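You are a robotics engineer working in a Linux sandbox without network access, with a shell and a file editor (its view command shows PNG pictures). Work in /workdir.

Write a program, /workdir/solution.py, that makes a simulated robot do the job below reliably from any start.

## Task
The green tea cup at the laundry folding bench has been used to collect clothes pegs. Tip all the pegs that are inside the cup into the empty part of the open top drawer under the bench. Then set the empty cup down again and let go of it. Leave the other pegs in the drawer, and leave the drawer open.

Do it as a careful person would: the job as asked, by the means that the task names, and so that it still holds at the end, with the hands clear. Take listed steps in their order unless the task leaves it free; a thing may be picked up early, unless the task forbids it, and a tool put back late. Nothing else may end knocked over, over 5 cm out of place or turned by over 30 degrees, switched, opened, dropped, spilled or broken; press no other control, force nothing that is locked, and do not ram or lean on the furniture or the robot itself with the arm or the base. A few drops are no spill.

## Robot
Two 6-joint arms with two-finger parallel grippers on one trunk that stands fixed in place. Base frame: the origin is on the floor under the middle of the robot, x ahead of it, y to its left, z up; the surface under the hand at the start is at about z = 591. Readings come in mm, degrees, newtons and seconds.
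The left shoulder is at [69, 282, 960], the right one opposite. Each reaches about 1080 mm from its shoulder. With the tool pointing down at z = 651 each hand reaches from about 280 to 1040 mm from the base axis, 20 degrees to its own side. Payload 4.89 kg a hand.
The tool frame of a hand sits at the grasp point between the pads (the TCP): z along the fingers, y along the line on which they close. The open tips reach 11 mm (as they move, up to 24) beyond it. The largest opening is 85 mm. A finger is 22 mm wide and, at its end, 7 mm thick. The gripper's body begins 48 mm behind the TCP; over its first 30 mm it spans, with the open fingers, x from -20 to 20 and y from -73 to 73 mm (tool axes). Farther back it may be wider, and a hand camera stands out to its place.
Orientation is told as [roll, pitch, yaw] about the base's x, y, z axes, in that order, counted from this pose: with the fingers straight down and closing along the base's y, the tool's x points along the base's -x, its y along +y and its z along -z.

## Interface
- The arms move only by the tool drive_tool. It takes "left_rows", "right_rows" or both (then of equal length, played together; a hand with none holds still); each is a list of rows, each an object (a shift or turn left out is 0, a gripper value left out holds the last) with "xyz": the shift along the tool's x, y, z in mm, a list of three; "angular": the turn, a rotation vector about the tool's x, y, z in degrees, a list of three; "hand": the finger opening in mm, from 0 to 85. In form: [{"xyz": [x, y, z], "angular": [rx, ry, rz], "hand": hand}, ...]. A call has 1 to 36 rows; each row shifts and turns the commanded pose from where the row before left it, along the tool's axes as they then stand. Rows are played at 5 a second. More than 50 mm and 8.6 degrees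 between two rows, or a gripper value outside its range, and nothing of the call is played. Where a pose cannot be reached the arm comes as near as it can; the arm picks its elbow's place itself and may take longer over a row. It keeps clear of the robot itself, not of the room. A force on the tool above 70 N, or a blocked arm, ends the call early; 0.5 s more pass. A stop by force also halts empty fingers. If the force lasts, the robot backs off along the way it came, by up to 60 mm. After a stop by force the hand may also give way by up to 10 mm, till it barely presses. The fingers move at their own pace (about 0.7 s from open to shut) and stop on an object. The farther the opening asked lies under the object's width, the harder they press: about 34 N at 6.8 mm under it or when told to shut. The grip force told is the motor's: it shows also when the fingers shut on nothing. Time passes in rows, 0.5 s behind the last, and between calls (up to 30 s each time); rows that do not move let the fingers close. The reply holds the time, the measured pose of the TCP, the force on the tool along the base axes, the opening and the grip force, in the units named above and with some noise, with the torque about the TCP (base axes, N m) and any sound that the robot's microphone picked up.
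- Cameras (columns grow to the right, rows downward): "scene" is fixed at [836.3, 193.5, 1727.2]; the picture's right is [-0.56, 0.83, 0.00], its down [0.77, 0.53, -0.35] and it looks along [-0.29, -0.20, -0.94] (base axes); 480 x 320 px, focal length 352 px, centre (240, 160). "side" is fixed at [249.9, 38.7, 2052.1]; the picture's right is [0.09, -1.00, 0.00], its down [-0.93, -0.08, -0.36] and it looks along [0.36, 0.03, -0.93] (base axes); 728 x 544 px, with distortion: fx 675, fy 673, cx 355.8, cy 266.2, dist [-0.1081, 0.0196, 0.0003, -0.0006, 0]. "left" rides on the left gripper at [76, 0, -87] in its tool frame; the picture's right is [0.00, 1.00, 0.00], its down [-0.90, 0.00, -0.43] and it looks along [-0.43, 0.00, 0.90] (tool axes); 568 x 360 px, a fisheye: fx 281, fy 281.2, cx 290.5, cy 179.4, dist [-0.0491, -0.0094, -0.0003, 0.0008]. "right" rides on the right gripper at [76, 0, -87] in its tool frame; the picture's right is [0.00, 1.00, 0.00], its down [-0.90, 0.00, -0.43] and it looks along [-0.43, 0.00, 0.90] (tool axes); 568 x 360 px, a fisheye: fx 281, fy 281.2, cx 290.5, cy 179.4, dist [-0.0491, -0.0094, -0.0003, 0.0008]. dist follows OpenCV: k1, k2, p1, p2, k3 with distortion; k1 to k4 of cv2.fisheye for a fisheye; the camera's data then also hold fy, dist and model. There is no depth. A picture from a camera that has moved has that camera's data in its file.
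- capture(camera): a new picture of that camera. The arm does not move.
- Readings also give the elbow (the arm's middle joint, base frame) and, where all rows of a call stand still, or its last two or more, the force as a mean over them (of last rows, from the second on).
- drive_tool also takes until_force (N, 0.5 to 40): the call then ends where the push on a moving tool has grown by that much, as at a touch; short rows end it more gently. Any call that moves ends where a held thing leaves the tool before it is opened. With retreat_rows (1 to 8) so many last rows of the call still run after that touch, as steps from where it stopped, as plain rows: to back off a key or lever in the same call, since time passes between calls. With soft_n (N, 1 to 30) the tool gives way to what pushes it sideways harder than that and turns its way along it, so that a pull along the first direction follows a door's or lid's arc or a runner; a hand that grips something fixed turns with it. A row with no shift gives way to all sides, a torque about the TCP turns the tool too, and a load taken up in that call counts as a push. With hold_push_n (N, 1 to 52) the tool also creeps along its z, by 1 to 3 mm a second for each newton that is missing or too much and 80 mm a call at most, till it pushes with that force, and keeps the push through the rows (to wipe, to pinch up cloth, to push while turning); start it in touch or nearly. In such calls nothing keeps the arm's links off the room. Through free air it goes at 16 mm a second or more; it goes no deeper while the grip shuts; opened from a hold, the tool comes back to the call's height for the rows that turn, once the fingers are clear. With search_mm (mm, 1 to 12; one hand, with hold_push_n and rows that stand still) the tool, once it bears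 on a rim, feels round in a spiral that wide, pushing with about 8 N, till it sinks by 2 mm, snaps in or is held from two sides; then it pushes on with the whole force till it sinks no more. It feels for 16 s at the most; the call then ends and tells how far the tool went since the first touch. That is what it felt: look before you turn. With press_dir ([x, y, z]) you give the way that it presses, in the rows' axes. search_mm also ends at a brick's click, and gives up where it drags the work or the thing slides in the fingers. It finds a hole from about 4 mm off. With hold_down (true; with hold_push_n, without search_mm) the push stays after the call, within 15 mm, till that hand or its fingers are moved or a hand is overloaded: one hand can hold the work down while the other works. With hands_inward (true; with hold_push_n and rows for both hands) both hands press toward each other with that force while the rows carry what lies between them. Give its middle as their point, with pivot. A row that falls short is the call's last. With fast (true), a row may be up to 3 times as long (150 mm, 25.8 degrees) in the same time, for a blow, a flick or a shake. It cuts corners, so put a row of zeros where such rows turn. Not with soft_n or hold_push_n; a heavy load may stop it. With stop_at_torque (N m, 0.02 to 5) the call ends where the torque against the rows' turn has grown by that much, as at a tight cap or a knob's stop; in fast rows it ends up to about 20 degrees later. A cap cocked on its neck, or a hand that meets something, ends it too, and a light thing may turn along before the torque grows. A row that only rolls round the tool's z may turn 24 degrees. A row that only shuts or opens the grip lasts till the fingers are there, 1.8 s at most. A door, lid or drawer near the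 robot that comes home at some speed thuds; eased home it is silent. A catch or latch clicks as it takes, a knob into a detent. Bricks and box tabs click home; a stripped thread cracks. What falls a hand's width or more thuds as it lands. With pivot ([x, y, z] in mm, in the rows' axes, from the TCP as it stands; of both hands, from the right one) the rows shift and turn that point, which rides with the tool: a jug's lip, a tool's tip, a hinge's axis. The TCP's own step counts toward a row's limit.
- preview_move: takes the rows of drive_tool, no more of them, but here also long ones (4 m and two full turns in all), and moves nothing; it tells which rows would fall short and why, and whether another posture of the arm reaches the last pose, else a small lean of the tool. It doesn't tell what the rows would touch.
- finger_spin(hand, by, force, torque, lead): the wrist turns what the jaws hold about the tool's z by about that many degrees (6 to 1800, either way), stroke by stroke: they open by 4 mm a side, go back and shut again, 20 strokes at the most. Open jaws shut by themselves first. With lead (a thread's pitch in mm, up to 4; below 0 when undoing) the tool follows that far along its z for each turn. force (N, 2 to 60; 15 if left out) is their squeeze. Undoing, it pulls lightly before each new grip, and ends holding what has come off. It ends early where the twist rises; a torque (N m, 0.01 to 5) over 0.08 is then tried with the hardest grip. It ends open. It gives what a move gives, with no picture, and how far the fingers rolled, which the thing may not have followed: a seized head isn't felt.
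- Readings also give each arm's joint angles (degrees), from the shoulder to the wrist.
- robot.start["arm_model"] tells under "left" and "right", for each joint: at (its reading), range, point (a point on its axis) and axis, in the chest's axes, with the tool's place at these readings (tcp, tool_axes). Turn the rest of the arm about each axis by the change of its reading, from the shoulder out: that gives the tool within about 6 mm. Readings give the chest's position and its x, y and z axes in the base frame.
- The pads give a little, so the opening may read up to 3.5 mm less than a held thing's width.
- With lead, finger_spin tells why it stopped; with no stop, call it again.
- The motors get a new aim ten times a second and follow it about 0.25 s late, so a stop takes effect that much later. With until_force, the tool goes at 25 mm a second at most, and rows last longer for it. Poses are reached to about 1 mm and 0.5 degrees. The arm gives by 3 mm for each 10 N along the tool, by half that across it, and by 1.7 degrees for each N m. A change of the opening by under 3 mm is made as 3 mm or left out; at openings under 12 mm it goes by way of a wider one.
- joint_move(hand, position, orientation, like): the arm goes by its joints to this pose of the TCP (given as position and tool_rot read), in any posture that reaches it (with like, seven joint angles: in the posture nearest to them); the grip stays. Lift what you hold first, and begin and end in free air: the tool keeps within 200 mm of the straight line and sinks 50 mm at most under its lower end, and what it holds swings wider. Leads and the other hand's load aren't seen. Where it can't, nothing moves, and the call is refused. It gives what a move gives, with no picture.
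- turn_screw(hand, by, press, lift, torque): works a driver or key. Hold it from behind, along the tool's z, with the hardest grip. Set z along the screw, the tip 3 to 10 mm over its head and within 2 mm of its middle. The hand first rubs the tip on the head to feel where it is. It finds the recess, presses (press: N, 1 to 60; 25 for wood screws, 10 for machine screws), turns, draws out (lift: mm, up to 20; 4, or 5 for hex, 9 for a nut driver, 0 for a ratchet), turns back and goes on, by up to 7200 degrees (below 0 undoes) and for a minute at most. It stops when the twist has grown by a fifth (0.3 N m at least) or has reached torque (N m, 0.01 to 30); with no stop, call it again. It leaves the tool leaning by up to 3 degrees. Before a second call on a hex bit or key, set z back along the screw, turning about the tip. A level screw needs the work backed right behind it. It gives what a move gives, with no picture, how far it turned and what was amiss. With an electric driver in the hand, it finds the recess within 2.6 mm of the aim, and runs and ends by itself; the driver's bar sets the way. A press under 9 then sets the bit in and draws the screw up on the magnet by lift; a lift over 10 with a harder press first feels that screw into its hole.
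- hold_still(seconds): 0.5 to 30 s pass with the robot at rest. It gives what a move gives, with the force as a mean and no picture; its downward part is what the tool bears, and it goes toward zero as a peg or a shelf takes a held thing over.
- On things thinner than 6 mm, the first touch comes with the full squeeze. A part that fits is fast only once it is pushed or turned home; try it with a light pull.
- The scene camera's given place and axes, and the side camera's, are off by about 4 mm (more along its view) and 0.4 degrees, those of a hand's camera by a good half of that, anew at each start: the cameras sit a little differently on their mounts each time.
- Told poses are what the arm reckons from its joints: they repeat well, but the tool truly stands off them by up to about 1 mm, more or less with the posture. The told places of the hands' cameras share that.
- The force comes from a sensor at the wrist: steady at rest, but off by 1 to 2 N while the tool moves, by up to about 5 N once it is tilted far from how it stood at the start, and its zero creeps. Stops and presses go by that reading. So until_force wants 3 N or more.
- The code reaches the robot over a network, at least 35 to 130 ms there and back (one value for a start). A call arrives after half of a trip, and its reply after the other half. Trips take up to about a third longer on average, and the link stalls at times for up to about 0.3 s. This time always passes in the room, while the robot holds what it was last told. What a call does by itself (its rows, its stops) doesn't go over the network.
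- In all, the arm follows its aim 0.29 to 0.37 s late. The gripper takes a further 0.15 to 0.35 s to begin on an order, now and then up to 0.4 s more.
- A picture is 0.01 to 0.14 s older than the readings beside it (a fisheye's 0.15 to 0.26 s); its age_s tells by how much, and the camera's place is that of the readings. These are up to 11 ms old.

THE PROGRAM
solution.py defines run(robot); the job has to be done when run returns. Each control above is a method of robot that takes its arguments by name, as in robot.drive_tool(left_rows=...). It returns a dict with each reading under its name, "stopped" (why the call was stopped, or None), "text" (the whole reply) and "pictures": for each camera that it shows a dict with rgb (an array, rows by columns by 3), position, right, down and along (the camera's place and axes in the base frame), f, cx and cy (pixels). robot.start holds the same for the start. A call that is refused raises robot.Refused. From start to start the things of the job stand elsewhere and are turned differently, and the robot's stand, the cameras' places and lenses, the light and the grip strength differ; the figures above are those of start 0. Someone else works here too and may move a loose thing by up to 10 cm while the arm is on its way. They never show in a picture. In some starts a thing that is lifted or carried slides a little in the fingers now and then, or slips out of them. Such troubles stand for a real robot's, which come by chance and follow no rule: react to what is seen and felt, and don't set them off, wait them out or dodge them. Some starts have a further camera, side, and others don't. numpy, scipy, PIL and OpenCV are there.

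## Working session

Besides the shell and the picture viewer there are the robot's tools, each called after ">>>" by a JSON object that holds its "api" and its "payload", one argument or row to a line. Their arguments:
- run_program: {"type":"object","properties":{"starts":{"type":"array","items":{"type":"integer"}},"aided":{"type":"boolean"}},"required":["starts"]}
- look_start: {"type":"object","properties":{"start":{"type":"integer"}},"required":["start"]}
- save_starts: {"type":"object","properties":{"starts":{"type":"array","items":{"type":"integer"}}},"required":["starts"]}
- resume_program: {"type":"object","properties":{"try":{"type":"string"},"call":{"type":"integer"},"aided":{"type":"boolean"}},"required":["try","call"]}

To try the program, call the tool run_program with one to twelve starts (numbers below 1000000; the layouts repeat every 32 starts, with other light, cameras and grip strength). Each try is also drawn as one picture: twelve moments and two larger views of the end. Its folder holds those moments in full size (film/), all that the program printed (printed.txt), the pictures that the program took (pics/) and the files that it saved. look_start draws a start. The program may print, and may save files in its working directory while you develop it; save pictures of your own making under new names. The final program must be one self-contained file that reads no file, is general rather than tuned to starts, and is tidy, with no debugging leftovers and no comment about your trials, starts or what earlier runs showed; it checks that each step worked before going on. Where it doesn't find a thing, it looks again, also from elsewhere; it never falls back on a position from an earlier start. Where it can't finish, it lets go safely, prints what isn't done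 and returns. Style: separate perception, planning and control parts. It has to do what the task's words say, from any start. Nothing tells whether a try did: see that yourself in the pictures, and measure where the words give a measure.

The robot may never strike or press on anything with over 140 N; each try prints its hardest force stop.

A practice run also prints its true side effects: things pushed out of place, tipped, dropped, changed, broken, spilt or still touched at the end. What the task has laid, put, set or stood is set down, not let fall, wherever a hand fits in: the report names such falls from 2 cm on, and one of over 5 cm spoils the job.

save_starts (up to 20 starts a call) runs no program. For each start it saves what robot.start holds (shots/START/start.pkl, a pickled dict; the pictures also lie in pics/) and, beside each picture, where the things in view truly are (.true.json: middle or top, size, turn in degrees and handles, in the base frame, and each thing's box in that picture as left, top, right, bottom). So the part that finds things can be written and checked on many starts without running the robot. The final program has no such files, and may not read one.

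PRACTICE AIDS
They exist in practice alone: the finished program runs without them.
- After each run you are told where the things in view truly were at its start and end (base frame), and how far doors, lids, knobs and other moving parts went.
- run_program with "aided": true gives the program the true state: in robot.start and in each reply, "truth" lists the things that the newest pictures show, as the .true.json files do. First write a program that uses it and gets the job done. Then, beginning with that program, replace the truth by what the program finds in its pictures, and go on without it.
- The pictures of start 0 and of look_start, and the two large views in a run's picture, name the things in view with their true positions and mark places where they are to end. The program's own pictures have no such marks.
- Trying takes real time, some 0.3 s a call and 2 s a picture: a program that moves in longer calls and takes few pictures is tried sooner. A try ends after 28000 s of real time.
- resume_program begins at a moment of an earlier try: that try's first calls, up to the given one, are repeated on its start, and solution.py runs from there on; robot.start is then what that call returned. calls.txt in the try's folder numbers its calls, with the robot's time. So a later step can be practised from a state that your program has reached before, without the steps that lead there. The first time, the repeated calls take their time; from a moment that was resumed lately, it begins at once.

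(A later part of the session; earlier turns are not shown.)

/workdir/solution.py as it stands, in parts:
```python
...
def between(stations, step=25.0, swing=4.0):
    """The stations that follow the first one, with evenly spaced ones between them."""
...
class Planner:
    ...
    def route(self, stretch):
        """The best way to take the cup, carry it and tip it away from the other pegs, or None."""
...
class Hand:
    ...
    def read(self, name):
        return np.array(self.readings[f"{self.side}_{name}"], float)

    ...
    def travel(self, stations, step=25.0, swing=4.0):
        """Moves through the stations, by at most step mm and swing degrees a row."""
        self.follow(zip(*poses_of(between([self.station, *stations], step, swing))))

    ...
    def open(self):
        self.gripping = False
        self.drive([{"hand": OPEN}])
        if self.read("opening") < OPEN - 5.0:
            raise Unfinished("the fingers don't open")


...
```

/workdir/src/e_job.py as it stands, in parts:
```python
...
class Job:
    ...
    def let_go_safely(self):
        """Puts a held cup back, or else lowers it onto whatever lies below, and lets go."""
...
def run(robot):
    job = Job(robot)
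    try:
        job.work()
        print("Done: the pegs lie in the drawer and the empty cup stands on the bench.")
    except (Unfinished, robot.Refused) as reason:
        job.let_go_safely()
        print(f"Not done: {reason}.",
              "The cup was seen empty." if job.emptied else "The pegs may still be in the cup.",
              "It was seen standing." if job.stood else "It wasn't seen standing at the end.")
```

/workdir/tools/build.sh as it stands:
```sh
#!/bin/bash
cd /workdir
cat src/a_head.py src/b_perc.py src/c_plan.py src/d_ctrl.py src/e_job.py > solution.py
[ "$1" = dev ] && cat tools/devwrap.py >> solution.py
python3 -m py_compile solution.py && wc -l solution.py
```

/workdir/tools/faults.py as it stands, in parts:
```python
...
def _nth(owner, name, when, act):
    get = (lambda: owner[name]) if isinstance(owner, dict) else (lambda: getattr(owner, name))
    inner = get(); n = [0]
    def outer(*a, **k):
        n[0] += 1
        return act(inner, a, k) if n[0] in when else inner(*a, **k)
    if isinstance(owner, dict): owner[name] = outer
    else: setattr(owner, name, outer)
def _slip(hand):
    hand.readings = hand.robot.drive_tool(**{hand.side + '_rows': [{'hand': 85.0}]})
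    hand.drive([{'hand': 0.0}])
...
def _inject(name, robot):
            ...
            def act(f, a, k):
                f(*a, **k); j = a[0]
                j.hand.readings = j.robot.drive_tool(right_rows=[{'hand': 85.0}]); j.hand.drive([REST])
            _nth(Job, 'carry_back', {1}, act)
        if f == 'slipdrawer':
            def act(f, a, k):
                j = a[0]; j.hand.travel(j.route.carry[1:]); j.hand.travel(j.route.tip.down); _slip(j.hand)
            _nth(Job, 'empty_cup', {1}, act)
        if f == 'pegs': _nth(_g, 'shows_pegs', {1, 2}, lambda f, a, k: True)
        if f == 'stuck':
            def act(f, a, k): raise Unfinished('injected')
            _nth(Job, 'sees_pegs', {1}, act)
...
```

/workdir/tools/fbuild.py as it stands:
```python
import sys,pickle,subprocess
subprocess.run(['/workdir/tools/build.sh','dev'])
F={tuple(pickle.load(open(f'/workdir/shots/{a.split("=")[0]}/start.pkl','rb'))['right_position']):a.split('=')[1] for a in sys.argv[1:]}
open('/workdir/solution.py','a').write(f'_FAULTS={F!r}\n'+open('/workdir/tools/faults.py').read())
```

>>> {"api": "run_program", "payload": {
  "starts": [0,1,2,3,4,7,8,10,12,13],
  "aided": true
}}

```text
start 0: the program ran to its end; ended at 114 s after 39 calls; force stops 0; side effects: none; picture: runs/014_start0/film.png
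truly, at the start (base frame, mm): tea cup middle [921.0, -24.0, 911.0], turned 62.0 degrees; laundry chest top drawer middle [535.0, 25.0, 644.0], slid to 300.0 (shut 0.0, open 420.0); clothes peg middle [924.0, -34.0, 909.0], turned 83.0 degrees; clothes peg middle [924.0, -40.0, 907.0], turned 83.0 degrees; hand towel middle [729.0, 303.0, 853.0], its own corners [[705.0, 561.0, 854.0], [483.0, 358.0, 853.0], [751.0, 57.0, 854.0], [974.0, 261.0, 854.0]], 100% lying open
truly, at the end (base frame, mm): tea cup middle [921.0, -26.0, 911.0], turned 60.0 degrees; laundry chest top drawer middle [535.0, 25.0, 644.0], slid to 300.0 (shut 0.0, open 420.0); clothes peg middle [648.0, -97.0, 596.0], turned 49.0 degrees; clothes peg middle [645.0, -100.0, 596.0], turned 51.0 degrees; hand towel middle [729.0, 303.0, 853.0], its own corners [[705.0, 561.0, 854.0], [483.0, 358.0, 853.0], [751.0, 57.0, 854.0], [974.0, 261.0, 854.0]], 100% lying open
truly, parts that move: laundry chest top drawer slides from 0 (shut) to 420 (open) mm: 300 at the start, 300 to 300 on the way, 300 at the end; clothes peg jaw turns from 0 (shut) to 17 (open) degrees: 5.7 at the start, 5.7 to 5.7 on the way, 5.7 at the end; clothes peg jaw turns from 0 (shut) to 17 (open) degrees: 5.6 at the start, 5.6 to 5.6 on the way, 5.6 at the end; clothes peg jaw turns from 0 (shut) to 17 (open) degrees: 5.5 at the start, 5.5 to 5.5 on the way, 5.5 at the end; clothes peg jaw turns from 0 (shut) to 17 (open) degrees: 5.7 at the start, 5.7 to 5.7 on the way, 5.7 at the end; clothes peg jaw turns from 0 (shut) to 17 (open) degrees: 6.3 at the start, 6.3 to 6.3 on the way, 6.3 at the end; clothes peg jaw turns from 0 (shut) to 17 (open) degrees: 6.1 at the start, 6.1 to 6.1 on the way, 6.1 at the end; clothes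 peg jaw turns from 0 (shut) to 17 (open) degrees: -0 at the start, -0 to -0 on the way, -0 at the end
FAULT noside+nocup
Done: the pegs lie in the drawer and the empty cup stands on the bench.
grip 23/46 22/47 22/49 empty 23/48 empty 23/46 113.8

start 1: the program ran to its end; ended at 88 s after 36 calls; force stops 0; side effects: none; picture: runs/014_start1/film.png
truly, at the start (base frame, mm): tea cup middle [990.0, -69.0, 911.0], turned 61.0 degrees; laundry chest top drawer middle [535.0, -45.0, 644.0], slid to 300.0 (shut 0.0, open 420.0); clothes peg middle [987.0, -70.0, 908.0], turned 113.0 degrees; clothes peg middle [989.0, -75.0, 908.0], turned 113.0 degrees; hand towel middle [729.0, 233.0, 853.0], its own corners [[705.0, 490.0, 854.0], [483.0, 287.0, 853.0], [751.0, -14.0, 854.0], [974.0, 190.0, 854.0]], 100% lying open
truly, at the end (base frame, mm): tea cup middle [992.0, -70.0, 911.0], turned 78.0 degrees; laundry chest top drawer middle [535.0, -45.0, 644.0], slid to 300.0 (shut 0.0, open 420.0); clothes peg middle [603.0, -152.0, 596.0], turned 55.0 degrees; clothes peg middle [600.0, -156.0, 596.0], turned 51.0 degrees; hand towel middle [729.0, 233.0, 853.0], its own corners [[705.0, 490.0, 854.0], [483.0, 287.0, 853.0], [751.0, -14.0, 854.0], [974.0, 190.0, 854.0]], 100% lying open
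truly, parts that move: laundry chest top drawer slides from 0 (shut) to 420 (open) mm: 300 at the start, 300 to 300 on the way, 300 at the end; clothes peg jaw turns from 0 (shut) to 17 (open) degrees: 5.6 at the start, 5.6 to 5.6 on the way, 5.6 at the end; clothes peg jaw turns from 0 (shut) to 17 (open) degrees: 5.6 at the start, 5.6 to 5.6 on the way, 5.6 at the end; clothes peg jaw turns from 0 (shut) to 17 (open) degrees: 5.7 at the start, 5.7 to 5.7 on the way, 5.7 at the end; iron heat dial turns from 0 (shut) to 270 (open) degrees: 0 at the start, 0 to 0 on the way, 0 at the end; clothes peg jaw turns from 0 (shut) to 17 (open) degrees: 5.7 at the start, 5.7 to 5.7 on the way, 5.7 at the end; clothes peg jaw turns from 0 (shut) to 17 (open) degrees: 5.6 at the start, 5.6 to 5.6 on the way, 5.6 at the end; clothes peg jaw turns from 0 (shut) to 17 (open) degrees: 5.6 at the start, 5.6 to 5.6 on the way, 5.6 at the end
FAULT noside+nodrawer
Done: the pegs lie in the drawer and the empty cup stands on the bench.
grip 31/44 31/45 32/45 empty 33/44 empty 34/43 88.0

start 2: the program ran to its end; ended at 98 s after 34 calls; force stops 0; side effects: none; picture: runs/014_start2/film.png
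truly, at the start (base frame, mm): tea cup middle [957.0, -75.0, 911.0], turned -157.0 degrees; laundry chest top drawer middle [570.0, -10.0, 644.0], slid to 300.0 (shut 0.0, open 420.0); clothes peg middle [961.0, -65.0, 909.0], turned -138.0 degrees; clothes peg middle [965.0, -61.0, 907.0], turned -138.0 degrees; hand towel middle [764.0, 268.0, 853.0], its own corners [[740.0, 526.0, 854.0], [518.0, 322.0, 853.0], [787.0, 22.0, 854.0], [1009.0, 225.0, 854.0]], 100% lying open
truly, at the end (base frame, mm): tea cup middle [960.0, -76.0, 911.0], turned -157.0 degrees; laundry chest top drawer middle [570.0, -10.0, 644.0], slid to 300.0 (shut 0.0, open 420.0); clothes peg middle [657.0, -113.0, 596.0], turned -140.0 degrees; clothes peg middle [660.0, -110.0, 596.0], turned -138.0 degrees; hand towel middle [764.0, 268.0, 853.0], its own corners [[740.0, 526.0, 854.0], [518.0, 322.0, 853.0], [787.0, 22.0, 854.0], [1009.0, 225.0, 854.0]], 100% lying open
truly, parts that move: laundry chest top drawer slides from 0 (shut) to 420 (open) mm: 300 at the start, 300 to 300 on the way, 300 at the end; clothes peg jaw turns from 0 (shut) to 17 (open) degrees: 5.6 at the start, 5.6 to 5.6 on the way, 5.6 at the end; clothes peg jaw turns from 0 (shut) to 17 (open) degrees: 5.7 at the start, 5.7 to 5.7 on the way, 5.7 at the end; clothes peg jaw turns from 0 (shut) to 17 (open) degrees: 5.6 at the start, 5.6 to 5.6 on the way, 5.6 at the end; clothes peg jaw turns from 0 (shut) to 17 (open) degrees: 5.7 at the start, 5.7 to 5.7 on the way, 5.7 at the end; clothes peg jaw turns from 0 (shut) to 17 (open) degrees: 5.7 at the start, 5.7 to 5.7 on the way, 5.7 at the end; clothes peg jaw turns from 0 (shut) to 17 (open) degrees: 5.9 at the start, 5.9 to 6.1 on the way, 6.1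 at the end; clothes peg jaw turns from 0 (shut) to 17 (open) degrees: 5.8 at the start, 5.8 to 5.8 on the way, 5.8 at the end
FAULT nostretchR
Done: the pegs lie in the drawer and the empty cup stands on the bench.
CHANGE CHANGE grip 23/45 22/46 22/47 empty 22/46 empty 22/45 98.0

start 3: the program ran to its end; ended at 103 s after 47 calls; force stops 0; side effects: none; picture: runs/014_start3/film.png
truly, at the start (base frame, mm): tea cup middle [906.0, -40.0, 911.0], turned 177.0 degrees; laundry chest top drawer middle [535.0, 25.0, 644.0], slid to 300.0 (shut 0.0, open 420.0); clothes peg middle [916.0, -34.0, 908.0], turned -171.0 degrees; clothes peg middle [920.0, -33.0, 907.0], turned -171.0 degrees; hand towel middle [729.0, 303.0, 853.0], its own corners [[705.0, 561.0, 854.0], [483.0, 358.0, 853.0], [751.0, 57.0, 854.0], [974.0, 261.0, 854.0]], 100% lying open; clothes peg jaw middle [907.0, -35.0, 911.0], turned to 5.7 degrees (shut 0.0, open 17.0); clothes peg jaw middle [912.0, -34.0, 910.0], turned to 5.8 degrees (shut 0.0, open 17.0)
truly, at the end (base frame, mm): tea cup middle [909.0, -39.0, 911.0], turned -168.0 degrees; laundry chest top drawer middle [535.0, 25.0, 644.0], slid to 300.0 (shut 0.0, open 420.0); clothes peg middle [627.0, -119.0, 596.0], turned -144.0 degrees; clothes peg middle [630.0, -115.0, 596.0], turned -146.0 degrees; hand towel middle [729.0, 303.0, 853.0], its own corners [[705.0, 561.0, 854.0], [483.0, 358.0, 853.0], [751.0, 57.0, 854.0], [974.0, 261.0, 854.0]], 100% lying open
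truly, parts that move: laundry chest top drawer slides from 0 (shut) to 420 (open) mm: 300 at the start, 300 to 300 on the way, 300 at the end; clothes peg jaw turns from 0 (shut) to 17 (open) degrees: 5.7 at the start, 5.7 to 5.7 on the way, 5.7 at the end; clothes peg jaw turns from 0 (shut) to 17 (open) degrees: 5.8 at the start, 5.8 to 5.8 on the way, 5.8 at the end; clothes peg jaw turns from 0 (shut) to 17 (open) degrees: 5.7 at the start, 5.7 to 5.7 on the way, 5.7 at the end; clothes peg jaw turns from 0 (shut) to 17 (open) degrees: 5.8 at the start, 5.8 to 5.8 on the way, 5.8 at the end; clothes peg jaw turns from 0 (shut) to 17 (open) degrees: 5.7 at the start, 5.7 to 5.7 on the way, 5.7 at the end; clothes peg jaw turns from 0 (shut) to 17 (open) degrees: 5.8 at the start, 5.8 to 5.8 on the way, 5.8 at the end; clothes peg jaw turns from 0 (shut) to 17 (open) degrees: 5.8 at the start, 5.8 to 5.8 on the way, 5.8 at the end
FAULT off(70,70)
Done: the pegs lie in the drawer and the empty cup stands on the bench.
RELOOK grip 23/60 REGRIP grip 23/46 21/46 22/48 empty 26/46 empty 26/45 102.5

start 4: the program ran to its end; ended at 80 s after 32 calls; force stops 0; side effects: none; picture: runs/014_start4/film.png
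truly, at the start (base frame, mm): tea cup middle [990.0, -55.0, 911.0], turned -4.0 degrees; laundry chest top drawer middle [535.0, -45.0, 644.0], slid to 300.0 (shut 0.0, open 420.0); hand towel middle [729.0, 233.0, 853.0], its own corners [[705.0, 490.0, 854.0], [483.0, 287.0, 853.0], [751.0, -14.0, 854.0], [974.0, 190.0, 854.0]], 100% lying open
truly, at the end (base frame, mm): tea cup middle [989.0, -54.0, 911.0], turned -4.0 degrees; laundry chest top drawer middle [535.0, -45.0, 644.0], slid to 300.0 (shut 0.0, open 420.0); hand towel middle [729.0, 233.0, 853.0], its own corners [[705.0, 490.0, 854.0], [483.0, 287.0, 853.0], [751.0, -14.0, 854.0], [974.0, 190.0, 854.0]], 100% lying open; clothes peg jaw middle [633.0, -189.0, 605.0], turned to 5.4 degrees (shut 0.0, open 17.0); clothes peg jaw middle [632.0, -189.0, 602.0], turned to 5.7 degrees (shut 0.0, open 17.0)
truly, parts that move: laundry chest top drawer slides from 0 (shut) to 420 (open) mm: 300 at the start, 300 to 300 on the way, 300 at the end; clothes peg jaw turns from 0 (shut) to 17 (open) degrees: 5.7 at the start, 5.7 to 5.7 on the way, 5.7 at the end; clothes peg jaw turns from 0 (shut) to 17 (open) degrees: 5.7 at the start, 5.7 to 5.7 on the way, 5.7 at the end; clothes peg jaw turns from 0 (shut) to 17 (open) degrees: 5.6 at the start, 5.6 to 5.6 on the way, 5.6 at the end; iron heat dial turns from 0 (shut) to 270 (open) degrees: 0 at the start, 0 to 0 on the way, 0 at the end; clothes peg jaw turns from 0 (shut) to 17 (open) degrees: 5.7 at the start, 5.7 to 5.7 on the way, 5.7 at the end; clothes peg jaw turns from 0 (shut) to 17 (open) degrees: 5.6 at the start, 5.6 to 5.6 on the way, 5.6 at the end; clothes peg jaw turns from 0 (shut) to 17 (open) degrees: 5.7 at the start, 5.7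 to 5.7 on the way, 5.7 at the end
FAULT off(-40,-90)
Done: the pegs lie in the drawer and the empty cup stands on the bench.
RELOOK grip 27/47 27/49 27/50 empty 27/48 empty 27/47 79.8

start 7: the program ran to its end; ended at 85 s after 35 calls; force stops 0; side effects: none; picture: runs/014_start7/film.png
truly, at the start (base frame, mm): tea cup middle [897.0, -137.0, 911.0], turned -94.0 degrees; laundry chest top drawer middle [535.0, -45.0, 644.0], slid to 300.0 (shut 0.0, open 420.0); clothes peg middle [888.0, -134.0, 908.0], turned -52.0 degrees; clothes peg middle [884.0, -129.0, 908.0], turned -52.0 degrees; hand towel middle [729.0, 233.0, 853.0], its own corners [[705.0, 490.0, 854.0], [483.0, 287.0, 853.0], [751.0, -14.0, 854.0], [974.0, 190.0, 854.0]], 100% lying open
truly, at the end (base frame, mm): tea cup middle [897.0, -137.0, 911.0], turned -95.0 degrees; laundry chest top drawer middle [535.0, -45.0, 644.0], slid to 300.0 (shut 0.0, open 420.0); clothes peg middle [646.0, -173.0, 596.0], turned -26.0 degrees; clothes peg middle [645.0, -173.0, 593.0], turned -26.0 degrees; hand towel middle [729.0, 233.0, 853.0], its own corners [[705.0, 490.0, 854.0], [483.0, 287.0, 853.0], [751.0, -14.0, 854.0], [974.0, 190.0, 854.0]], 100% lying open; clothes peg jaw middle [646.0, -174.0, 605.0], turned to 5.5 degrees (shut 0.0, open 17.0); clothes peg jaw middle [645.0, -173.0, 602.0], turned to 5.7 degrees (shut 0.0, open 17.0)
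truly, parts that move: laundry chest top drawer slides from 0 (shut) to 420 (open) mm: 300 at the start, 300 to 300 on the way, 300 at the end; clothes peg jaw turns from 0 (shut) to 17 (open) degrees: 5.7 at the start, 5.7 to 5.7 on the way, 5.7 at the end; clothes peg jaw turns from 0 (shut) to 17 (open) degrees: 5.6 at the start, 5.6 to 5.6 on the way, 5.6 at the end; clothes peg jaw turns from 0 (shut) to 17 (open) degrees: 5.7 at the start, 5.7 to 5.7 on the way, 5.7 at the end; clothes peg jaw turns from 0 (shut) to 17 (open) degrees: 5.6 at the start, 5.6 to 5.6 on the way, 5.6 at the end; clothes peg jaw turns from 0 (shut) to 17 (open) degrees: 5.7 at the start, 5.7 to 5.7 on the way, 5.7 at the end; clothes peg jaw turns from 0 (shut) to 17 (open) degrees: 5.6 at the start, 5.6 to 5.6 on the way, 5.6 at the end; clothes peg jaw turns from 0 (shut) to 17 (open) degrees: -0 at the start, -0 to -0 on the way, -0 at the end
FAULT late(60,-60)
Done: the pegs lie in the drawer and the empty cup stands on the bench.
RELOOK RELOOK grip 22/45 22/45 22/46 empty 22/45 empty 22/45 84.8

start 8: the program ran to its end; ended at 97 s after 43 calls; force stops 0; side effects: none; picture: runs/014_start8/film.png
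truly, at the start (base frame, mm): tea cup middle [914.0, -29.0, 911.0], turned -35.0 degrees; laundry chest top drawer middle [535.0, 25.0, 644.0], slid to 300.0 (shut 0.0, open 420.0); clothes peg middle [910.0, -32.0, 908.0], turned -32.0 degrees; clothes peg middle [906.0, -29.0, 908.0], turned -32.0 degrees; hand towel middle [729.0, 303.0, 853.0], its own corners [[705.0, 561.0, 854.0], [483.0, 358.0, 853.0], [751.0, 57.0, 854.0], [974.0, 261.0, 854.0]], 100% lying open
truly, at the end (base frame, mm): tea cup middle [916.0, -30.0, 911.0], turned -36.0 degrees; laundry chest top drawer middle [535.0, 25.0, 644.0], slid to 300.0 (shut 0.0, open 420.0); clothes peg middle [696.0, -105.0, 596.0], turned -5.0 degrees; clothes peg middle [694.0, -105.0, 593.0], turned -5.0 degrees; hand towel middle [729.0, 303.0, 853.0], its own corners [[705.0, 561.0, 854.0], [483.0, 358.0, 853.0], [751.0, 57.0, 854.0], [974.0, 261.0, 854.0]], 100% lying open; clothes peg jaw middle [696.0, -105.0, 605.0], turned to 5.3 degrees (shut 0.0, open 17.0)
truly, parts that move: laundry chest top drawer slides from 0 (shut) to 420 (open) mm: 300 at the start, 300 to 300 on the way, 300 at the end; clothes peg jaw turns from 0 (shut) to 17 (open) degrees: 5.8 at the start, 5.8 to 5.8 on the way, 5.8 at the end; clothes peg jaw turns from 0 (shut) to 17 (open) degrees: 5.7 at the start, 5.7 to 5.7 on the way, 5.7 at the end; clothes peg jaw turns from 0 (shut) to 17 (open) degrees: 5.7 at the start, 5.7 to 5.7 on the way, 5.7 at the end; clothes peg jaw turns from 0 (shut) to 17 (open) degrees: 5.6 at the start, 5.6 to 5.6 on the way, 5.6 at the end; clothes peg jaw turns from 0 (shut) to 17 (open) degrees: 5.7 at the start, 5.7 to 5.7 on the way, 5.7 at the end; clothes peg jaw turns from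 0 (shut) to 17 (open) degrees: 5.6 at the start, 5.6 to 5.6 on the way, 5.6 at the end; clothes peg jaw turns from 0 (shut) to 17 (open) degrees: 5.5 at the start, 5.5 to 5.5 on the way, 5.5 at the end
FAULT sliplift
Done: the pegs lie in the drawer and the empty cup stands on the bench.
grip grip 22/45 22/45 22/47 empty 22/45 empty 22/45 97.2

start 10: the program ran to its end; ended at 70 s after 28 calls; force stops 0; side effects: none; picture: runs/014_start10/film.png
truly, at the start (base frame, mm): tea cup middle [895.0, -62.0, 911.0], turned 42.0 degrees; laundry chest top drawer middle [535.0, 25.0, 644.0], slid to 300.0 (shut 0.0, open 420.0); clothes peg middle [898.0, -66.0, 908.0], turned 55.0 degrees; clothes peg middle [895.0, -71.0, 908.0], turned 55.0 degrees; hand towel middle [729.0, 303.0, 853.0], its own corners [[705.0, 561.0, 854.0], [483.0, 358.0, 853.0], [751.0, 57.0, 854.0], [974.0, 261.0, 854.0]], 100% lying open; clothes peg jaw middle [900.0, -64.0, 908.0], turned to 5.7 degrees (shut 0.0, open 17.0)
truly, at the end (base frame, mm): tea cup middle [902.0, -63.0, 911.0], turned 53.0 degrees; laundry chest top drawer middle [535.0, 25.0, 644.0], slid to 300.0 (shut 0.0, open 420.0); clothes peg middle [607.0, -90.0, 596.0], turned 158.0 degrees; clothes peg middle [612.0, -92.0, 596.0], turned 155.0 degrees; hand towel middle [729.0, 303.0, 853.0], its own corners [[705.0, 561.0, 854.0], [483.0, 358.0, 853.0], [751.0, 57.0, 854.0], [974.0, 261.0, 854.0]], 100% lying open
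truly, parts that move: laundry chest top drawer slides from 0 (shut) to 420 (open) mm: 300 at the start, 300 to 300 on the way, 300 at the end; clothes peg jaw turns from 0 (shut) to 17 (open) degrees: 5.7 at the start, 5.7 to 5.7 on the way, 5.7 at the end; clothes peg jaw turns from 0 (shut) to 17 (open) degrees: 5.7 at the start, 5.7 to 5.7 on the way, 5.7 at the end; clothes peg jaw turns from 0 (shut) to 17 (open) degrees: 5.6 at the start, 5.6 to 5.6 on the way, 5.6 at the end; clothes peg jaw turns from 0 (shut) to 17 (open) degrees: 5.7 at the start, 5.7 to 5.7 on the way, 5.7 at the end; clothes peg jaw turns from 0 (shut) to 17 (open) degrees: 5.6 at the start, 5.6 to 5.6 on the way, 5.6 at the end; clothes peg jaw turns from 0 (shut) to 17 (open) degrees: 5.7 at the start, 5.7 to 5.7 on the way, 5.7 at the end; clothes peg jaw turns from 0 (shut) to 17 (open) degrees: 5.6 at the start, 5.6 to 5.6 on the way, 5.6 at the end
FAULT slipback
Done: the pegs lie in the drawer and the empty cup stands on the bench.
grip 21/46 23/46 28/48 empty 28/47 empty 28/46 69.8

start 12: the program ran to its end; ended at 101 s after 37 calls; force stops 0; side effects: none; picture: runs/014_start12/film.png
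truly, at the start (base frame, mm): tea cup middle [923.0, -102.0, 911.0], turned -25.0 degrees; laundry chest top drawer middle [570.0, -10.0, 644.0], slid to 300.0 (shut 0.0, open 420.0); clothes peg middle [915.0, -107.0, 908.0], turned 2.0 degrees; hand towel middle [764.0, 268.0, 853.0], its own corners [[740.0, 526.0, 854.0], [518.0, 322.0, 853.0], [787.0, 22.0, 854.0], [1009.0, 225.0, 854.0]], 100% lying open
truly, at the end (base frame, mm): tea cup middle [926.0, -104.0, 911.0], turned -27.0 degrees; laundry chest top drawer middle [570.0, -10.0, 644.0], slid to 300.0 (shut 0.0, open 420.0); clothes peg middle [677.0, -159.0, 596.0], turned -132.0 degrees; clothes peg middle [680.0, -155.0, 596.0], turned -135.0 degrees; hand towel middle [764.0, 268.0, 853.0], its own corners [[740.0, 526.0, 854.0], [518.0, 322.0, 853.0], [787.0, 22.0, 854.0], [1009.0, 225.0, 854.0]], 100% lying open
truly, parts that move: laundry chest top drawer slides from 0 (shut) to 420 (open) mm: 300 at the start, 300 to 300 on the way, 300 at the end; clothes peg jaw turns from 0 (shut) to 17 (open) degrees: 5.6 at the start, 5.4 to 5.6 on the way, 5.4 at the end; clothes peg jaw turns from 0 (shut) to 17 (open) degrees: 5.7 at the start, 5.7 to 5.7 on the way, 5.7 at the end; clothes peg jaw turns from 0 (shut) to 17 (open) degrees: 5.6 at the start, 5.6 to 5.6 on the way, 5.6 at the end; clothes peg jaw turns from 0 (shut) to 17 (open) degrees: 5.6 at the start, 5.6 to 5.6 on the way, 5.6 at the end; clothes peg jaw turns from 0 (shut) to 17 (open) degrees: 5.7 at the start, 5.7 to 5.7 on the way, 5.7 at the end; clothes peg jaw turns from 0 (shut) to 17 (open) degrees: 5.6 at the start, 5.6 to 5.6 on the way, 5.6 at the end; clothes peg jaw turns from 0 (shut) to 17 (open) degrees: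 5.7 at the start, 5.7 to 5.7 on the way, 5.7 at the end
FAULT pegs
Done: the pegs lie in the drawer and the empty cup stands on the bench.
grip 23/45 23/45 23/46 23/45 23/46 empty 23/45 empty 23/45 101.2

start 13: the program ran to its end; ended at 68 s after 25 calls; force stops 0; side effects: none; picture: runs/014_start13/film.png
truly, at the start (base frame, mm): tea cup middle [1008.0, -47.0, 911.0], turned 10.0 degrees; laundry chest top drawer middle [570.0, -10.0, 644.0], slid to 300.0 (shut 0.0, open 420.0); clothes peg middle [1013.0, -53.0, 907.0], turned 41.0 degrees; clothes peg middle [1009.0, -56.0, 907.0], turned 39.0 degrees; hand towel middle [764.0, 268.0, 853.0], its own corners [[740.0, 526.0, 854.0], [518.0, 322.0, 853.0], [787.0, 22.0, 854.0], [1009.0, 225.0, 854.0]], 100% lying open
truly, at the end (base frame, mm): tea cup middle [1009.0, -47.0, 911.0], turned 11.0 degrees; laundry chest top drawer middle [570.0, -10.0, 644.0], slid to 300.0 (shut 0.0, open 420.0); clothes peg middle [623.0, -100.0, 596.0], turned 44.0 degrees; clothes peg middle [618.0, -104.0, 596.0], turned 40.0 degrees; handkerchief middle [1157.0, -156.0, 873.0], its own corners [[1348.0, -148.0, 873.0], [1158.0, 29.0, 874.0], [976.0, -161.0, 873.0], [1167.0, -338.0, 874.0]], 100% lying open; ironing pad middle [1160.0, -156.0, 861.0], turned 135.0 degrees; hand towel middle [764.0, 268.0, 853.0], its own corners [[740.0, 526.0, 854.0], [518.0, 322.0, 853.0], [787.0, 22.0, 854.0], [1009.0, 225.0, 854.0]], 100% lying open
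truly, parts that move: laundry chest top drawer slides from 0 (shut) to 420 (open) mm: 300 at the start, 300 to 300 on the way, 300 at the end; clothes peg jaw turns from 0 (shut) to 17 (open) degrees: 5.7 at the start, 5.7 to 5.7 on the way, 5.7 at the end; clothes peg jaw turns from 0 (shut) to 17 (open) degrees: 5.6 at the start, 5.6 to 5.6 on the way, 5.6 at the end; iron heat dial turns from 0 (shut) to 270 (open) degrees: 0 at the start, 0 to 0 on the way, 0 at the end; clothes peg jaw turns from 0 (shut) to 17 (open) degrees: 5.7 at the start, 5.7 to 5.7 on the way, 5.7 at the end; clothes peg jaw turns from 0 (shut) to 17 (open) degrees: 5.6 at the start, 5.6 to 5.6 on the way, 5.6 at the end; clothes peg jaw turns from 0 (shut) to 17 (open) degrees: 5.7 at the start, 5.7 to 5.7 on the way, 5.7 at the end; clothes peg jaw turns from 0 (shut) to 17 (open) degrees: 5.6 at the start, 5.6 to 5.6 on the way, 5.6 at the end
FAULT stuck
Not done: injected. The pegs may still be in the cup. It wasn't seen standing at the end.
grip 27/46 26/46 27/46 68.3
```

```bash
cd /workdir && python3 - <<'EOF'
def sub(f,a,b):
    s=open(f).read(); assert s.count(a)==1,(f,a,s.count(a)); open(f,'w').write(s.replace(a,b))
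sub('src/e_job.py','''    except (Unfinished, robot.Refused) as reason:
        job.let_go_safely()
''','''    except Exception as reason:  # whatever went wrong, the hand mustn't be left holding the cup
        job.let_go_safely()
''')
sub('tools/faults.py','''        if f == 'pegs':''','''        if f == 'slipcarry':
            def act(f, a, k):
                j = a[0]; j.hand.travel(between(j.route.carry)[:2]); _slip(j.hand)
            _nth(Job, 'empty_cup', {1}, act)
        if f == 'sliptilt':
            def act(f, a, k): _slip(a[0].hand)
            _nth(Job, 'sees_pegs', {1}, act)
        if f == 'pegs':''')
EOF
python3 tools/fbuild.py 16=slipdrawer 18=slipcarry 19=sliptilt && python3 -m py_compile solution.py
```

```text
1191 solution.py
```

>>> {"api": "run_program", "payload": {
  "starts": [16,18,19],
  "aided": true
}}

```text
start 16: the program ran to its end; ended at 81 s after 31 calls; force stops 0; side effects: yunomi tipped; picture: runs/015_start16/film.png
truly, at the start (base frame, mm): tea cup middle [945.0, -62.0, 911.0], turned -51.0 degrees; laundry chest top drawer middle [570.0, -10.0, 644.0], slid to 300.0 (shut 0.0, open 420.0); hand towel middle [764.0, 268.0, 853.0], its own corners [[740.0, 526.0, 854.0], [518.0, 322.0, 853.0], [787.0, 22.0, 854.0], [1009.0, 225.0, 854.0]], 100% lying open
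truly, at the end (base frame, mm): tea cup middle [604.0, -86.0, 621.0], turned -123.0 degrees; laundry chest top drawer middle [570.0, -10.0, 644.0], slid to 299.6 (shut 0.0, open 420.0); handkerchief middle [1157.0, -156.0, 873.0], its own corners [[1348.0, -148.0, 873.0], [1158.0, 29.0, 874.0], [976.0, -161.0, 873.0], [1167.0, -338.0, 874.0]], 100% lying open; ironing pad middle [1160.0, -156.0, 861.0], turned 135.0 degrees; hand towel middle [764.0, 268.0, 853.0], its own corners [[740.0, 526.0, 854.0], [518.0, 322.0, 853.0], [787.0, 22.0, 854.0], [1009.0, 225.0, 854.0]], 100% lying open
truly, parts that move: laundry chest top drawer slides from 0 (shut) to 420 (open) mm: 300 at the start, 299.6 to 300 on the way, 299.6 at the end; clothes peg jaw turns from 0 (shut) to 17 (open) degrees: 5.6 at the start, 5.6 to 5.6 on the way, 5.6 at the end; clothes peg jaw turns from 0 (shut) to 17 (open) degrees: 5.7 at the start, 5.7 to 5.7 on the way, 5.7 at the end; clothes peg jaw turns from 0 (shut) to 17 (open) degrees: 5.6 at the start, 5.6 to 5.6 on the way, 5.6 at the end; clothes peg jaw turns from 0 (shut) to 17 (open) degrees: 5.7 at the start, 5.7 to 5.7 on the way, 5.7 at the end; clothes peg jaw turns from 0 (shut) to 17 (open) degrees: 5.6 at the start, 5.6 to 5.6 on the way, 5.6 at the end; clothes peg jaw turns from 0 (shut) to 17 (open) degrees: 5.7 at the start, 5.7 to 5.7 on the way, 5.7 at the end; clothes peg jaw turns from 0 (shut) to 17 (open) degrees: 5.6 at the start, 5.6 to 5.6 on the way, 5.6 at the end
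FAULT slipdrawer
Not done: the cup can't be found standing on the bench. The pegs may still be in the cup. It wasn't seen standing at the end.
grip 80.2

start 18: the program ran to its end; ended at 60 s after 33 calls; force stops 0; side effects: yunomi tipped; picture: runs/015_start18/film.png
truly, at the start (base frame, mm): tea cup middle [918.0, -31.0, 911.0], turned -94.0 degrees; laundry chest top drawer middle [535.0, 25.0, 644.0], slid to 300.0 (shut 0.0, open 420.0); clothes peg middle [906.0, -23.0, 908.0], turned -52.0 degrees; hand towel middle [729.0, 303.0, 853.0], its own corners [[705.0, 561.0, 854.0], [483.0, 358.0, 853.0], [751.0, 57.0, 854.0], [974.0, 261.0, 854.0]], 100% lying open
truly, at the end (base frame, mm): tea cup middle [799.0, 32.0, 881.0], turned -132.0 degrees; laundry chest top drawer middle [535.0, 25.0, 644.0], slid to 300.0 (shut 0.0, open 420.0); clothes peg middle [769.0, 69.0, 860.0], turned -137.0 degrees; clothes peg middle [772.0, 72.0, 861.0], turned -138.0 degrees; clothes peg jaw middle [762.0, 63.0, 861.0], turned to 5.6 degrees (shut 0.0, open 17.0); clothes peg jaw middle [765.0, 66.0, 861.0], turned to 5.7 degrees (shut 0.0, open 17.0); hand towel middle [729.0, 303.0, 853.0], its own corners [[705.0, 561.0, 854.0], [483.0, 358.0, 853.0], [751.0, 57.0, 854.0], [974.0, 261.0, 854.0]], 100% lying open; clothes peg jaw middle [561.0, 71.0, 596.0], turned to -0.0 degrees (shut 0.0, open 17.0); clothes peg middle [553.0, 77.0, 596.0], turned -42.0 degrees; clothes peg jaw middle [529.0, 101.0, 596.0], turned to -0.0 degrees (shut 0.0, open 17.0); clothes peg middle [523.0, 108.0, 596.0], turned -48.0 degrees; clothes peg jaw middle [508.0, 18.0, 596.0], turned to -0.0 degrees (shut 0.0, open 17.0); clothes peg middle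 [500.0, 24.0, 596.0], turned -41.0 degrees; clothes peg jaw middle [500.0, 131.0, 596.0], turned to -0.0 degrees (shut 0.0, open 17.0); clothes peg middle [493.0, 138.0, 596.0], turned -47.0 degrees; clothes peg jaw middle [478.0, 47.0, 596.0], turned to -0.0 degrees (shut 0.0, open 17.0)
truly, parts that move: laundry chest top drawer slides from 0 (shut) to 420 (open) mm: 300 at the start, 300 to 300 on the way, 300 at the end; clothes peg jaw turns from 0 (shut) to 17 (open) degrees: 5.7 at the start, 5.7 to 5.7 on the way, 5.7 at the end; clothes peg jaw turns from 0 (shut) to 17 (open) degrees: 5.6 at the start, 5.6 to 5.6 on the way, 5.6 at the end; clothes peg jaw turns from 0 (shut) to 17 (open) degrees: 5.7 at the start, 5.7 to 5.7 on the way, 5.7 at the end; clothes peg jaw turns from 0 (shut) to 17 (open) degrees: 5.7 at the start, 5.7 to 5.7 on the way, 5.7 at the end; clothes peg jaw turns from 0 (shut) to 17 (open) degrees: 5.6 at the start, 5.6 to 5.6 on the way, 5.6 at the end; clothes peg jaw turns from 0 (shut) to 17 (open) degrees: 5.7 at the start, 5.7 to 5.7 on the way, 5.7 at the end; clothes peg jaw turns from 0 (shut) to 17 (open) degrees: 5.6 at the start, 5.6 to 5.6 on the way, 5.6 at the end
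FAULT slipcarry
Not done: the fingers can't be brought round the cup. The pegs may still be in the cup. It was seen standing.
grip RELOOK RELOOK RELOOK RELOOK RELOOK RELOOK 60.0

start 19: the program ran to its end; ended at 57 s after 21 calls; force stops 0; side effects: yunomi tipped; picture: runs/015_start19/film.png
truly, at the start (base frame, mm): tea cup middle [957.0, -66.0, 911.0], turned -116.0 degrees; laundry chest top drawer middle [605.0, 25.0, 644.0], slid to 300.0 (shut 0.0, open 420.0); clothes peg middle [954.0, -56.0, 909.0], turned -98.0 degrees; clothes peg middle [954.0, -51.0, 907.0], turned -98.0 degrees; hand towel middle [800.0, 303.0, 853.0], its own corners [[776.0, 561.0, 854.0], [553.0, 358.0, 853.0], [822.0, 57.0, 854.0], [1044.0, 261.0, 854.0]], 100% lying open
truly, at the end (base frame, mm): tea cup middle [640.0, -48.0, 621.0], turned -131.0 degrees; laundry chest top drawer middle [605.0, 25.0, 644.0], slid to 300.0 (shut 0.0, open 420.0); clothes peg middle [712.0, -112.0, 596.0], turned -36.0 degrees; clothes peg middle [711.0, -111.0, 593.0], turned -36.0 degrees; clothes peg jaw middle [712.0, -112.0, 605.0], turned to 5.4 degrees (shut 0.0, open 17.0); clothes peg jaw middle [711.0, -111.0, 602.0], turned to 5.7 degrees (shut 0.0, open 17.0); clothes peg jaw middle [578.0, 18.0, 596.0], turned to -0.0 degrees (shut 0.0, open 17.0); clothes peg middle [571.0, 24.0, 596.0], turned -41.0 degrees; hand towel middle [800.0, 303.0, 853.0], its own corners [[776.0, 561.0, 854.0], [553.0, 358.0, 853.0], [822.0, 57.0, 854.0], [1044.0, 261.0, 854.0]], 100% lying open; clothes peg jaw middle [527.0, -37.0, 596.0], turned to -0.0 degrees (shut 0.0, open 17.0); clothes peg jaw middle [631.0, 71.0, 596.0], turned to -0.0 degrees (shut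 0.0, open 17.0); clothes peg middle [520.0, -31.0, 596.0], turned -45.0 degrees; clothes peg middle [624.0, 77.0, 596.0], turned -42.0 degrees; clothes peg jaw middle [548.0, 47.0, 596.0], turned to -0.0 degrees (shut 0.0, open 17.0); clothes peg middle [542.0, 54.0, 596.0], turned -47.0 degrees; clothes peg jaw middle [600.0, 101.0, 596.0], turned to -0.0 degrees (shut 0.0, open 17.0)
truly, parts that move: laundry chest top drawer slides from 0 (shut) to 420 (open) mm: 300 at the start, 300 to 300 on the way, 300 at the end; clothes peg jaw turns from 0 (shut) to 17 (open) degrees: 5.6 at the start, 5.6 to 5.6 on the way, 5.6 at the end; clothes peg jaw turns from 0 (shut) to 17 (open) degrees: 5.7 at the start, 5.7 to 5.7 on the way, 5.7 at the end; clothes peg jaw turns from 0 (shut) to 17 (open) degrees: 5.6 at the start, 5.6 to 5.6 on the way, 5.6 at the end; clothes peg jaw turns from 0 (shut) to 17 (open) degrees: 5.7 at the start, 5.7 to 5.7 on the way, 5.7 at the end; clothes peg jaw turns from 0 (shut) to 17 (open) degrees: 5.6 at the start, 5.6 to 5.6 on the way, 5.6 at the end; clothes peg jaw turns from 0 (shut) to 17 (open) degrees: 5.7 at the start, 5.7 to 5.7 on the way, 5.7 at the end; clothes peg jaw turns from 0 (shut) to 17 (open) degrees: 5.7 at the start, 5.7 to 5.7 on the way, 5.7 at the end
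FAULT sliptilt
Not done: the arm fell short of a pose. The pegs may still be in the cup. It wasn't seen standing at the end.
grip 22/42 21/42 57.0
```

```bash
cd /workdir && grep -v "drive_tool" runs/015_start18/log.txt | cut -c1-150; echo; grep -h "^fit_cup" runs/01[0124]*/log.txt | sed 's/.*\] \[/[/' | tr -d '[].' | tr ' ' '\n' | grep . | sort -n | head -30 | tr '\n' ' '; ls runs/015_start18/*.pkl; python3 -c "
from PIL import Image
import glob
fs=sorted(glob.glob('runs/015_start18/pics/*_right.png'))[5:9]
a=[Image.open(f) for f in fs]
W,H=a[0].size
m=Image.new('RGB',(2*W,2*H))
for i,x in enumerate(a): m.paste(x,((i%2)*W,(i//2)*H))
m.save('v/a.png')"
```

```text
fit_drawer 416 -95 45.6 278 [0.4 0.7 0.2 0.3]
search_cup [910.3 -32.3 865. ]
  [2] capture right [([918.0, -31.0, 911.0], 0)]
fit_drawer 414 -96 45.7 276 [0.7 0.6 0.1 0.5 0.7]
empty_stretch [-272.    8.]
route pitch 24.0 grip [908.8 -31.8 911.  -18.   24. ] carry 3 tip [546.2 -43.3 976.8 -34.3  86. ] 7 clear 24
  [4] capture right [([918.0, -31.0, 911.0], 0)]
search_cup [921.5 -33.8 865. ]
fit_cup [912.1 -30.4 874.1] [83.]
route pitch 24.0 grip [910.7 -29.8 920.1 -24.   24. ] carry 3 tip [546.2 -43.3 976.8 -34.3  86. ] 7 clear 24
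  [6] capture right [([918.0, -31.0, 911.0], 0)]
fit_cup [912.5 -30.3 874.2] [80. 88.]
  [8] capture right [([918.0, -31.0, 911.0], 0)]
fit_cup [915.  -30.6 872.5] [77.]
reach_round_cup True
  [16] capture right [([799.0, 32.0, 881.0], 88)]
search_cup [783.5  32.5 865. ]
fit_cup [791.5  35.4 860.8] [35.]
  [17] capture scene [([799.0, 32.0, 881.0], 88)]
search_cup [808.1  23.5 865. ]
route pitch 24.0 grip [806.6  24.  911.  -18.   24. ] carry 3 tip [546.2 -43.3 976.8 -34.3  86. ] 7 clear 24
  [19] capture right [([799.0, 32.0, 881.0], 88)]
search_cup [766.5  42.6 865. ]
fit_cup [778.2  42.9 860.7] [45.]
  [20] capture scene [([799.0, 32.0, 881.0], 88)]
search_cup [808.2  23.4 865. ]
reach_round_cup False
route pitch 24.0 grip [806.8  23.8 911.  -18.   24. ] carry 3 tip [546.2 -43.3 976.8 -34.3  86. ] 7 clear 24
  [22] capture right [([799.0, 32.0, 881.0], 88)]
search_cup [766.5  42.6 865. ]
fit_cup [774.3  45.6 866.5] [48.]
reach_round_cup False
route pitch 24.0 grip [772.8  45.9 912.5 -14.   24. ] carry 3 tip [546.2 -43.3 976.8 -34.3  86. ] 7 clear 24
  [24] capture right [([799.0, 32.0, 881.0], 88)]
search_cup [762.4  44.9 865. ]
fit_cup [779.   44.6 856.5] [37.]
  [25] capture scene [([799.0, 32.0, 881.0], 88)]
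search_cup [807.9  23.6 865. ]
reach_round_cup False
route pitch 24.0 grip [806.5  24.  911.  -18.   24. ] carry 3 tip [546.2 -43.3 976.8 -34.3  86. ] 7 clear 24
  [27] capture right [([799.0, 32.0, 881.0], 88)]
search_cup [766.8  42.6 865. ]
fit_cup [777.6  43.7 862.6] [50.]
reach_round_cup False
route pitch 24.0 grip [776.1  44.  908.6 -14.   24. ] carry 3 tip [546.2 -43.3 976.8 -34.3  86. ] 7 clear 24
  [29] capture right [([799.0, 32.0, 881.0], 88)]
search_cup [762.1  44.4 865. ]
fit_cup [779.7  43.6 853.6] [33.]
  [30] capture scene [([799.0, 32.0, 881.0], 88)]
search_cup [807.8  23.7 865. ]
reach_round_cup False
route pitch 24.0 grip [806.4  24.1 911.  -18.   24. ] carry 3 tip [546.2 -43.3 976.8 -34.3  86. ] 7 clear 24
  [32] capture right [([799.0, 32.0, 881.0], 88)]
search_cup [766.5  42.9 865. ]
fit_cup [777.3  43.8 861.5] [43.]
  [33] capture scene [([799.0, 32.0, 881.0], 88)]
search_cup [808.   23.6 865. ]
reach_round_cup False

0 0 45 57 60 60 60 62 62 63 63 65 65 65 65 65 65 65 65 65 65 65 65 67 67 67 67 67 67 67 runs/015_start18/002_right.pkl
runs/015_start18/004_right.pkl
runs/015_start18/006_right.pkl
runs/015_start18/008_right.pkl
runs/015_start18/016_right.pkl
runs/015_start18/017_scene.pkl
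runs/015_start18/019_right.pkl
runs/015_start18/020_scene.pkl
runs/015_start18/022_right.pkl
runs/015_start18/024_right.pkl
runs/015_start18/025_scene.pkl
runs/015_start18/027_right.pkl
runs/015_start18/029_right.pkl
runs/015_start18/030_scene.pkl
runs/015_start18/032_right.pkl
runs/015_start18/033_scene.pkl
runs/015_start18/start.pkl
```

View /workdir/v/a.png

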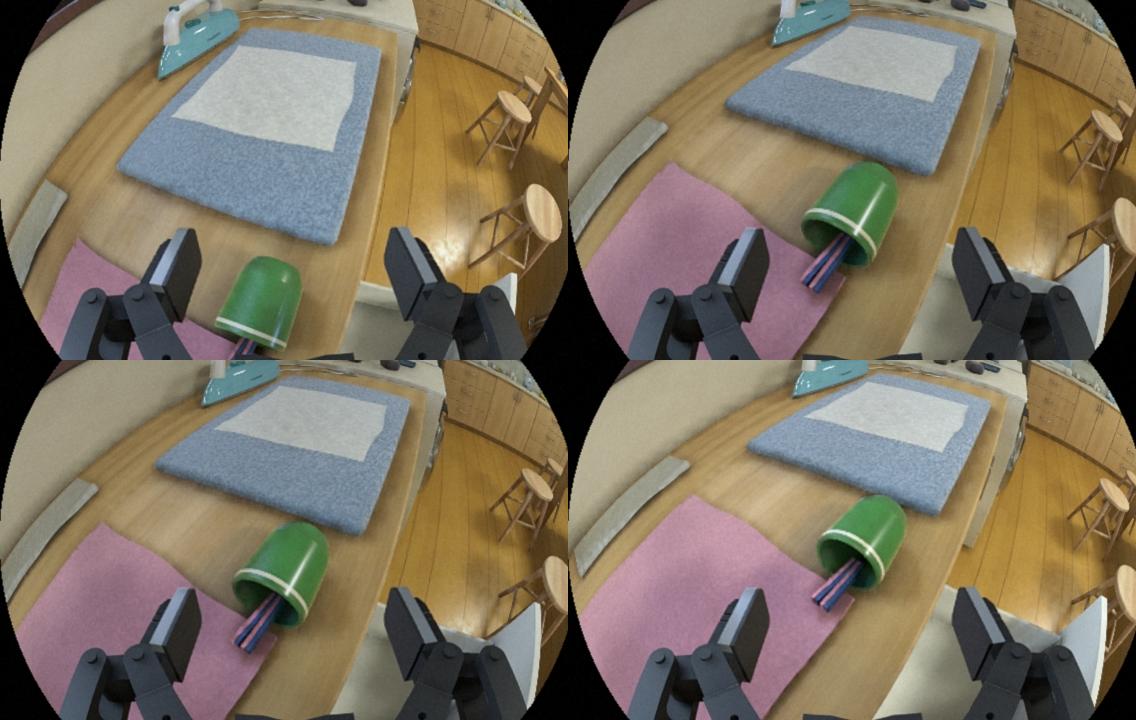

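```bash
cd /workdir && grep -h -A1 "^search_cup \[" runs/01[0124]*/log.txt | grep "^fit_cup" | sed 's/.*\] \[/[/' | tr -d '[].' | sort -n | tr '\n' ' '; echo; grep -n -B3 -A3 "fit_cup.* \[\(0\|45\|57\)\.\|fit_cup.* 0\.\]\|fit_cup.* 45\.\]" runs/01[0124]*/log.txt | cut -c1-160 | head -40
```

```text
60 62 65 65 65 65 65 65 65 67 67 67 67 68 68 68 68 68 68 68 70 70 70 70 70 70 72 72 72 72 72 72 72 72 72 72 73 73 73 73 73 73 75 75 75 75 75 75 75 75 75 75 75 75 75 77 77 77 77 77 77 77 77 78 78 78 78 78 80 80 80 80 80 80 80 82 82 82 82 83 85 85 85 85 85 85 87 88 90 92 92 
runs/011_start16/log.txt-13-route pitch 24.0 grip [951.5 -61.5 917.4 -16.   24. ] carry 3 tip [588.8 -80.1 977.3 -35.5  86. ] 7 clear 28
runs/011_start16/log.txt-14-  [6] drive_tool t=23.0 6 right [889.9, -45.1, 975.8] F [-2.6, 0.5, -0.3] open 85.0 0.0  
runs/011_start16/log.txt-15-  [7] capture right [([945.0, -62.0, 911.0], 0)]
runs/011_start16/log.txt:16:fit_cup [946.8 -60.  870.4] [45. 60.]
runs/011_start16/log.txt-17-  [8] drive_tool t=25.8 9 right [947.2, -59.6, 920.9] F [-2.1, 1.3, -0.3] open 85.0 0.0  
runs/011_start16/log.txt-18-  [9] capture right [([945.0, -62.0, 911.0], 0)]
runs/011_start16/log.txt-19-fit_cup [943.8 -61.7 875.2] [78.]
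--
runs/014_start7/log.txt-12-route pitch 32.0 grip [ 977.9 -132.1  922.   -40.    32. ] carry 3 tip [570.  -91.6 976.8 -45.   94. ] 6 clear 26
runs/014_start7/log.txt-13-  [5] drive_tool t=19.9 5 right [932.2, -93.9, 989.3] F [1.1, 1.1, 0.7] open 85.3 0.0  
runs/014_start7/log.txt-14-  [6] capture right [([897.0, -137.0, 911.0], 0)]
runs/014_start7/log.txt:15:fit_cup [ 970.7 -127.7  875.4] [0. 0.]
runs/014_start7/log.txt-16-reach_round_cup False
runs/014_start7/log.txt-17-route pitch 32.0 grip [ 977.9 -132.1  922.   -40.    32. ] carry 3 tip [570.  -91.6 976.8 -45.   94. ] 6 clear 26
runs/014_start7/log.txt-18-  [7] drive_tool t=23.2 5 right [903.5, -69.1, 1008.2] F [1.0, 0.2, 0.9] open 85.3 0.1  
```

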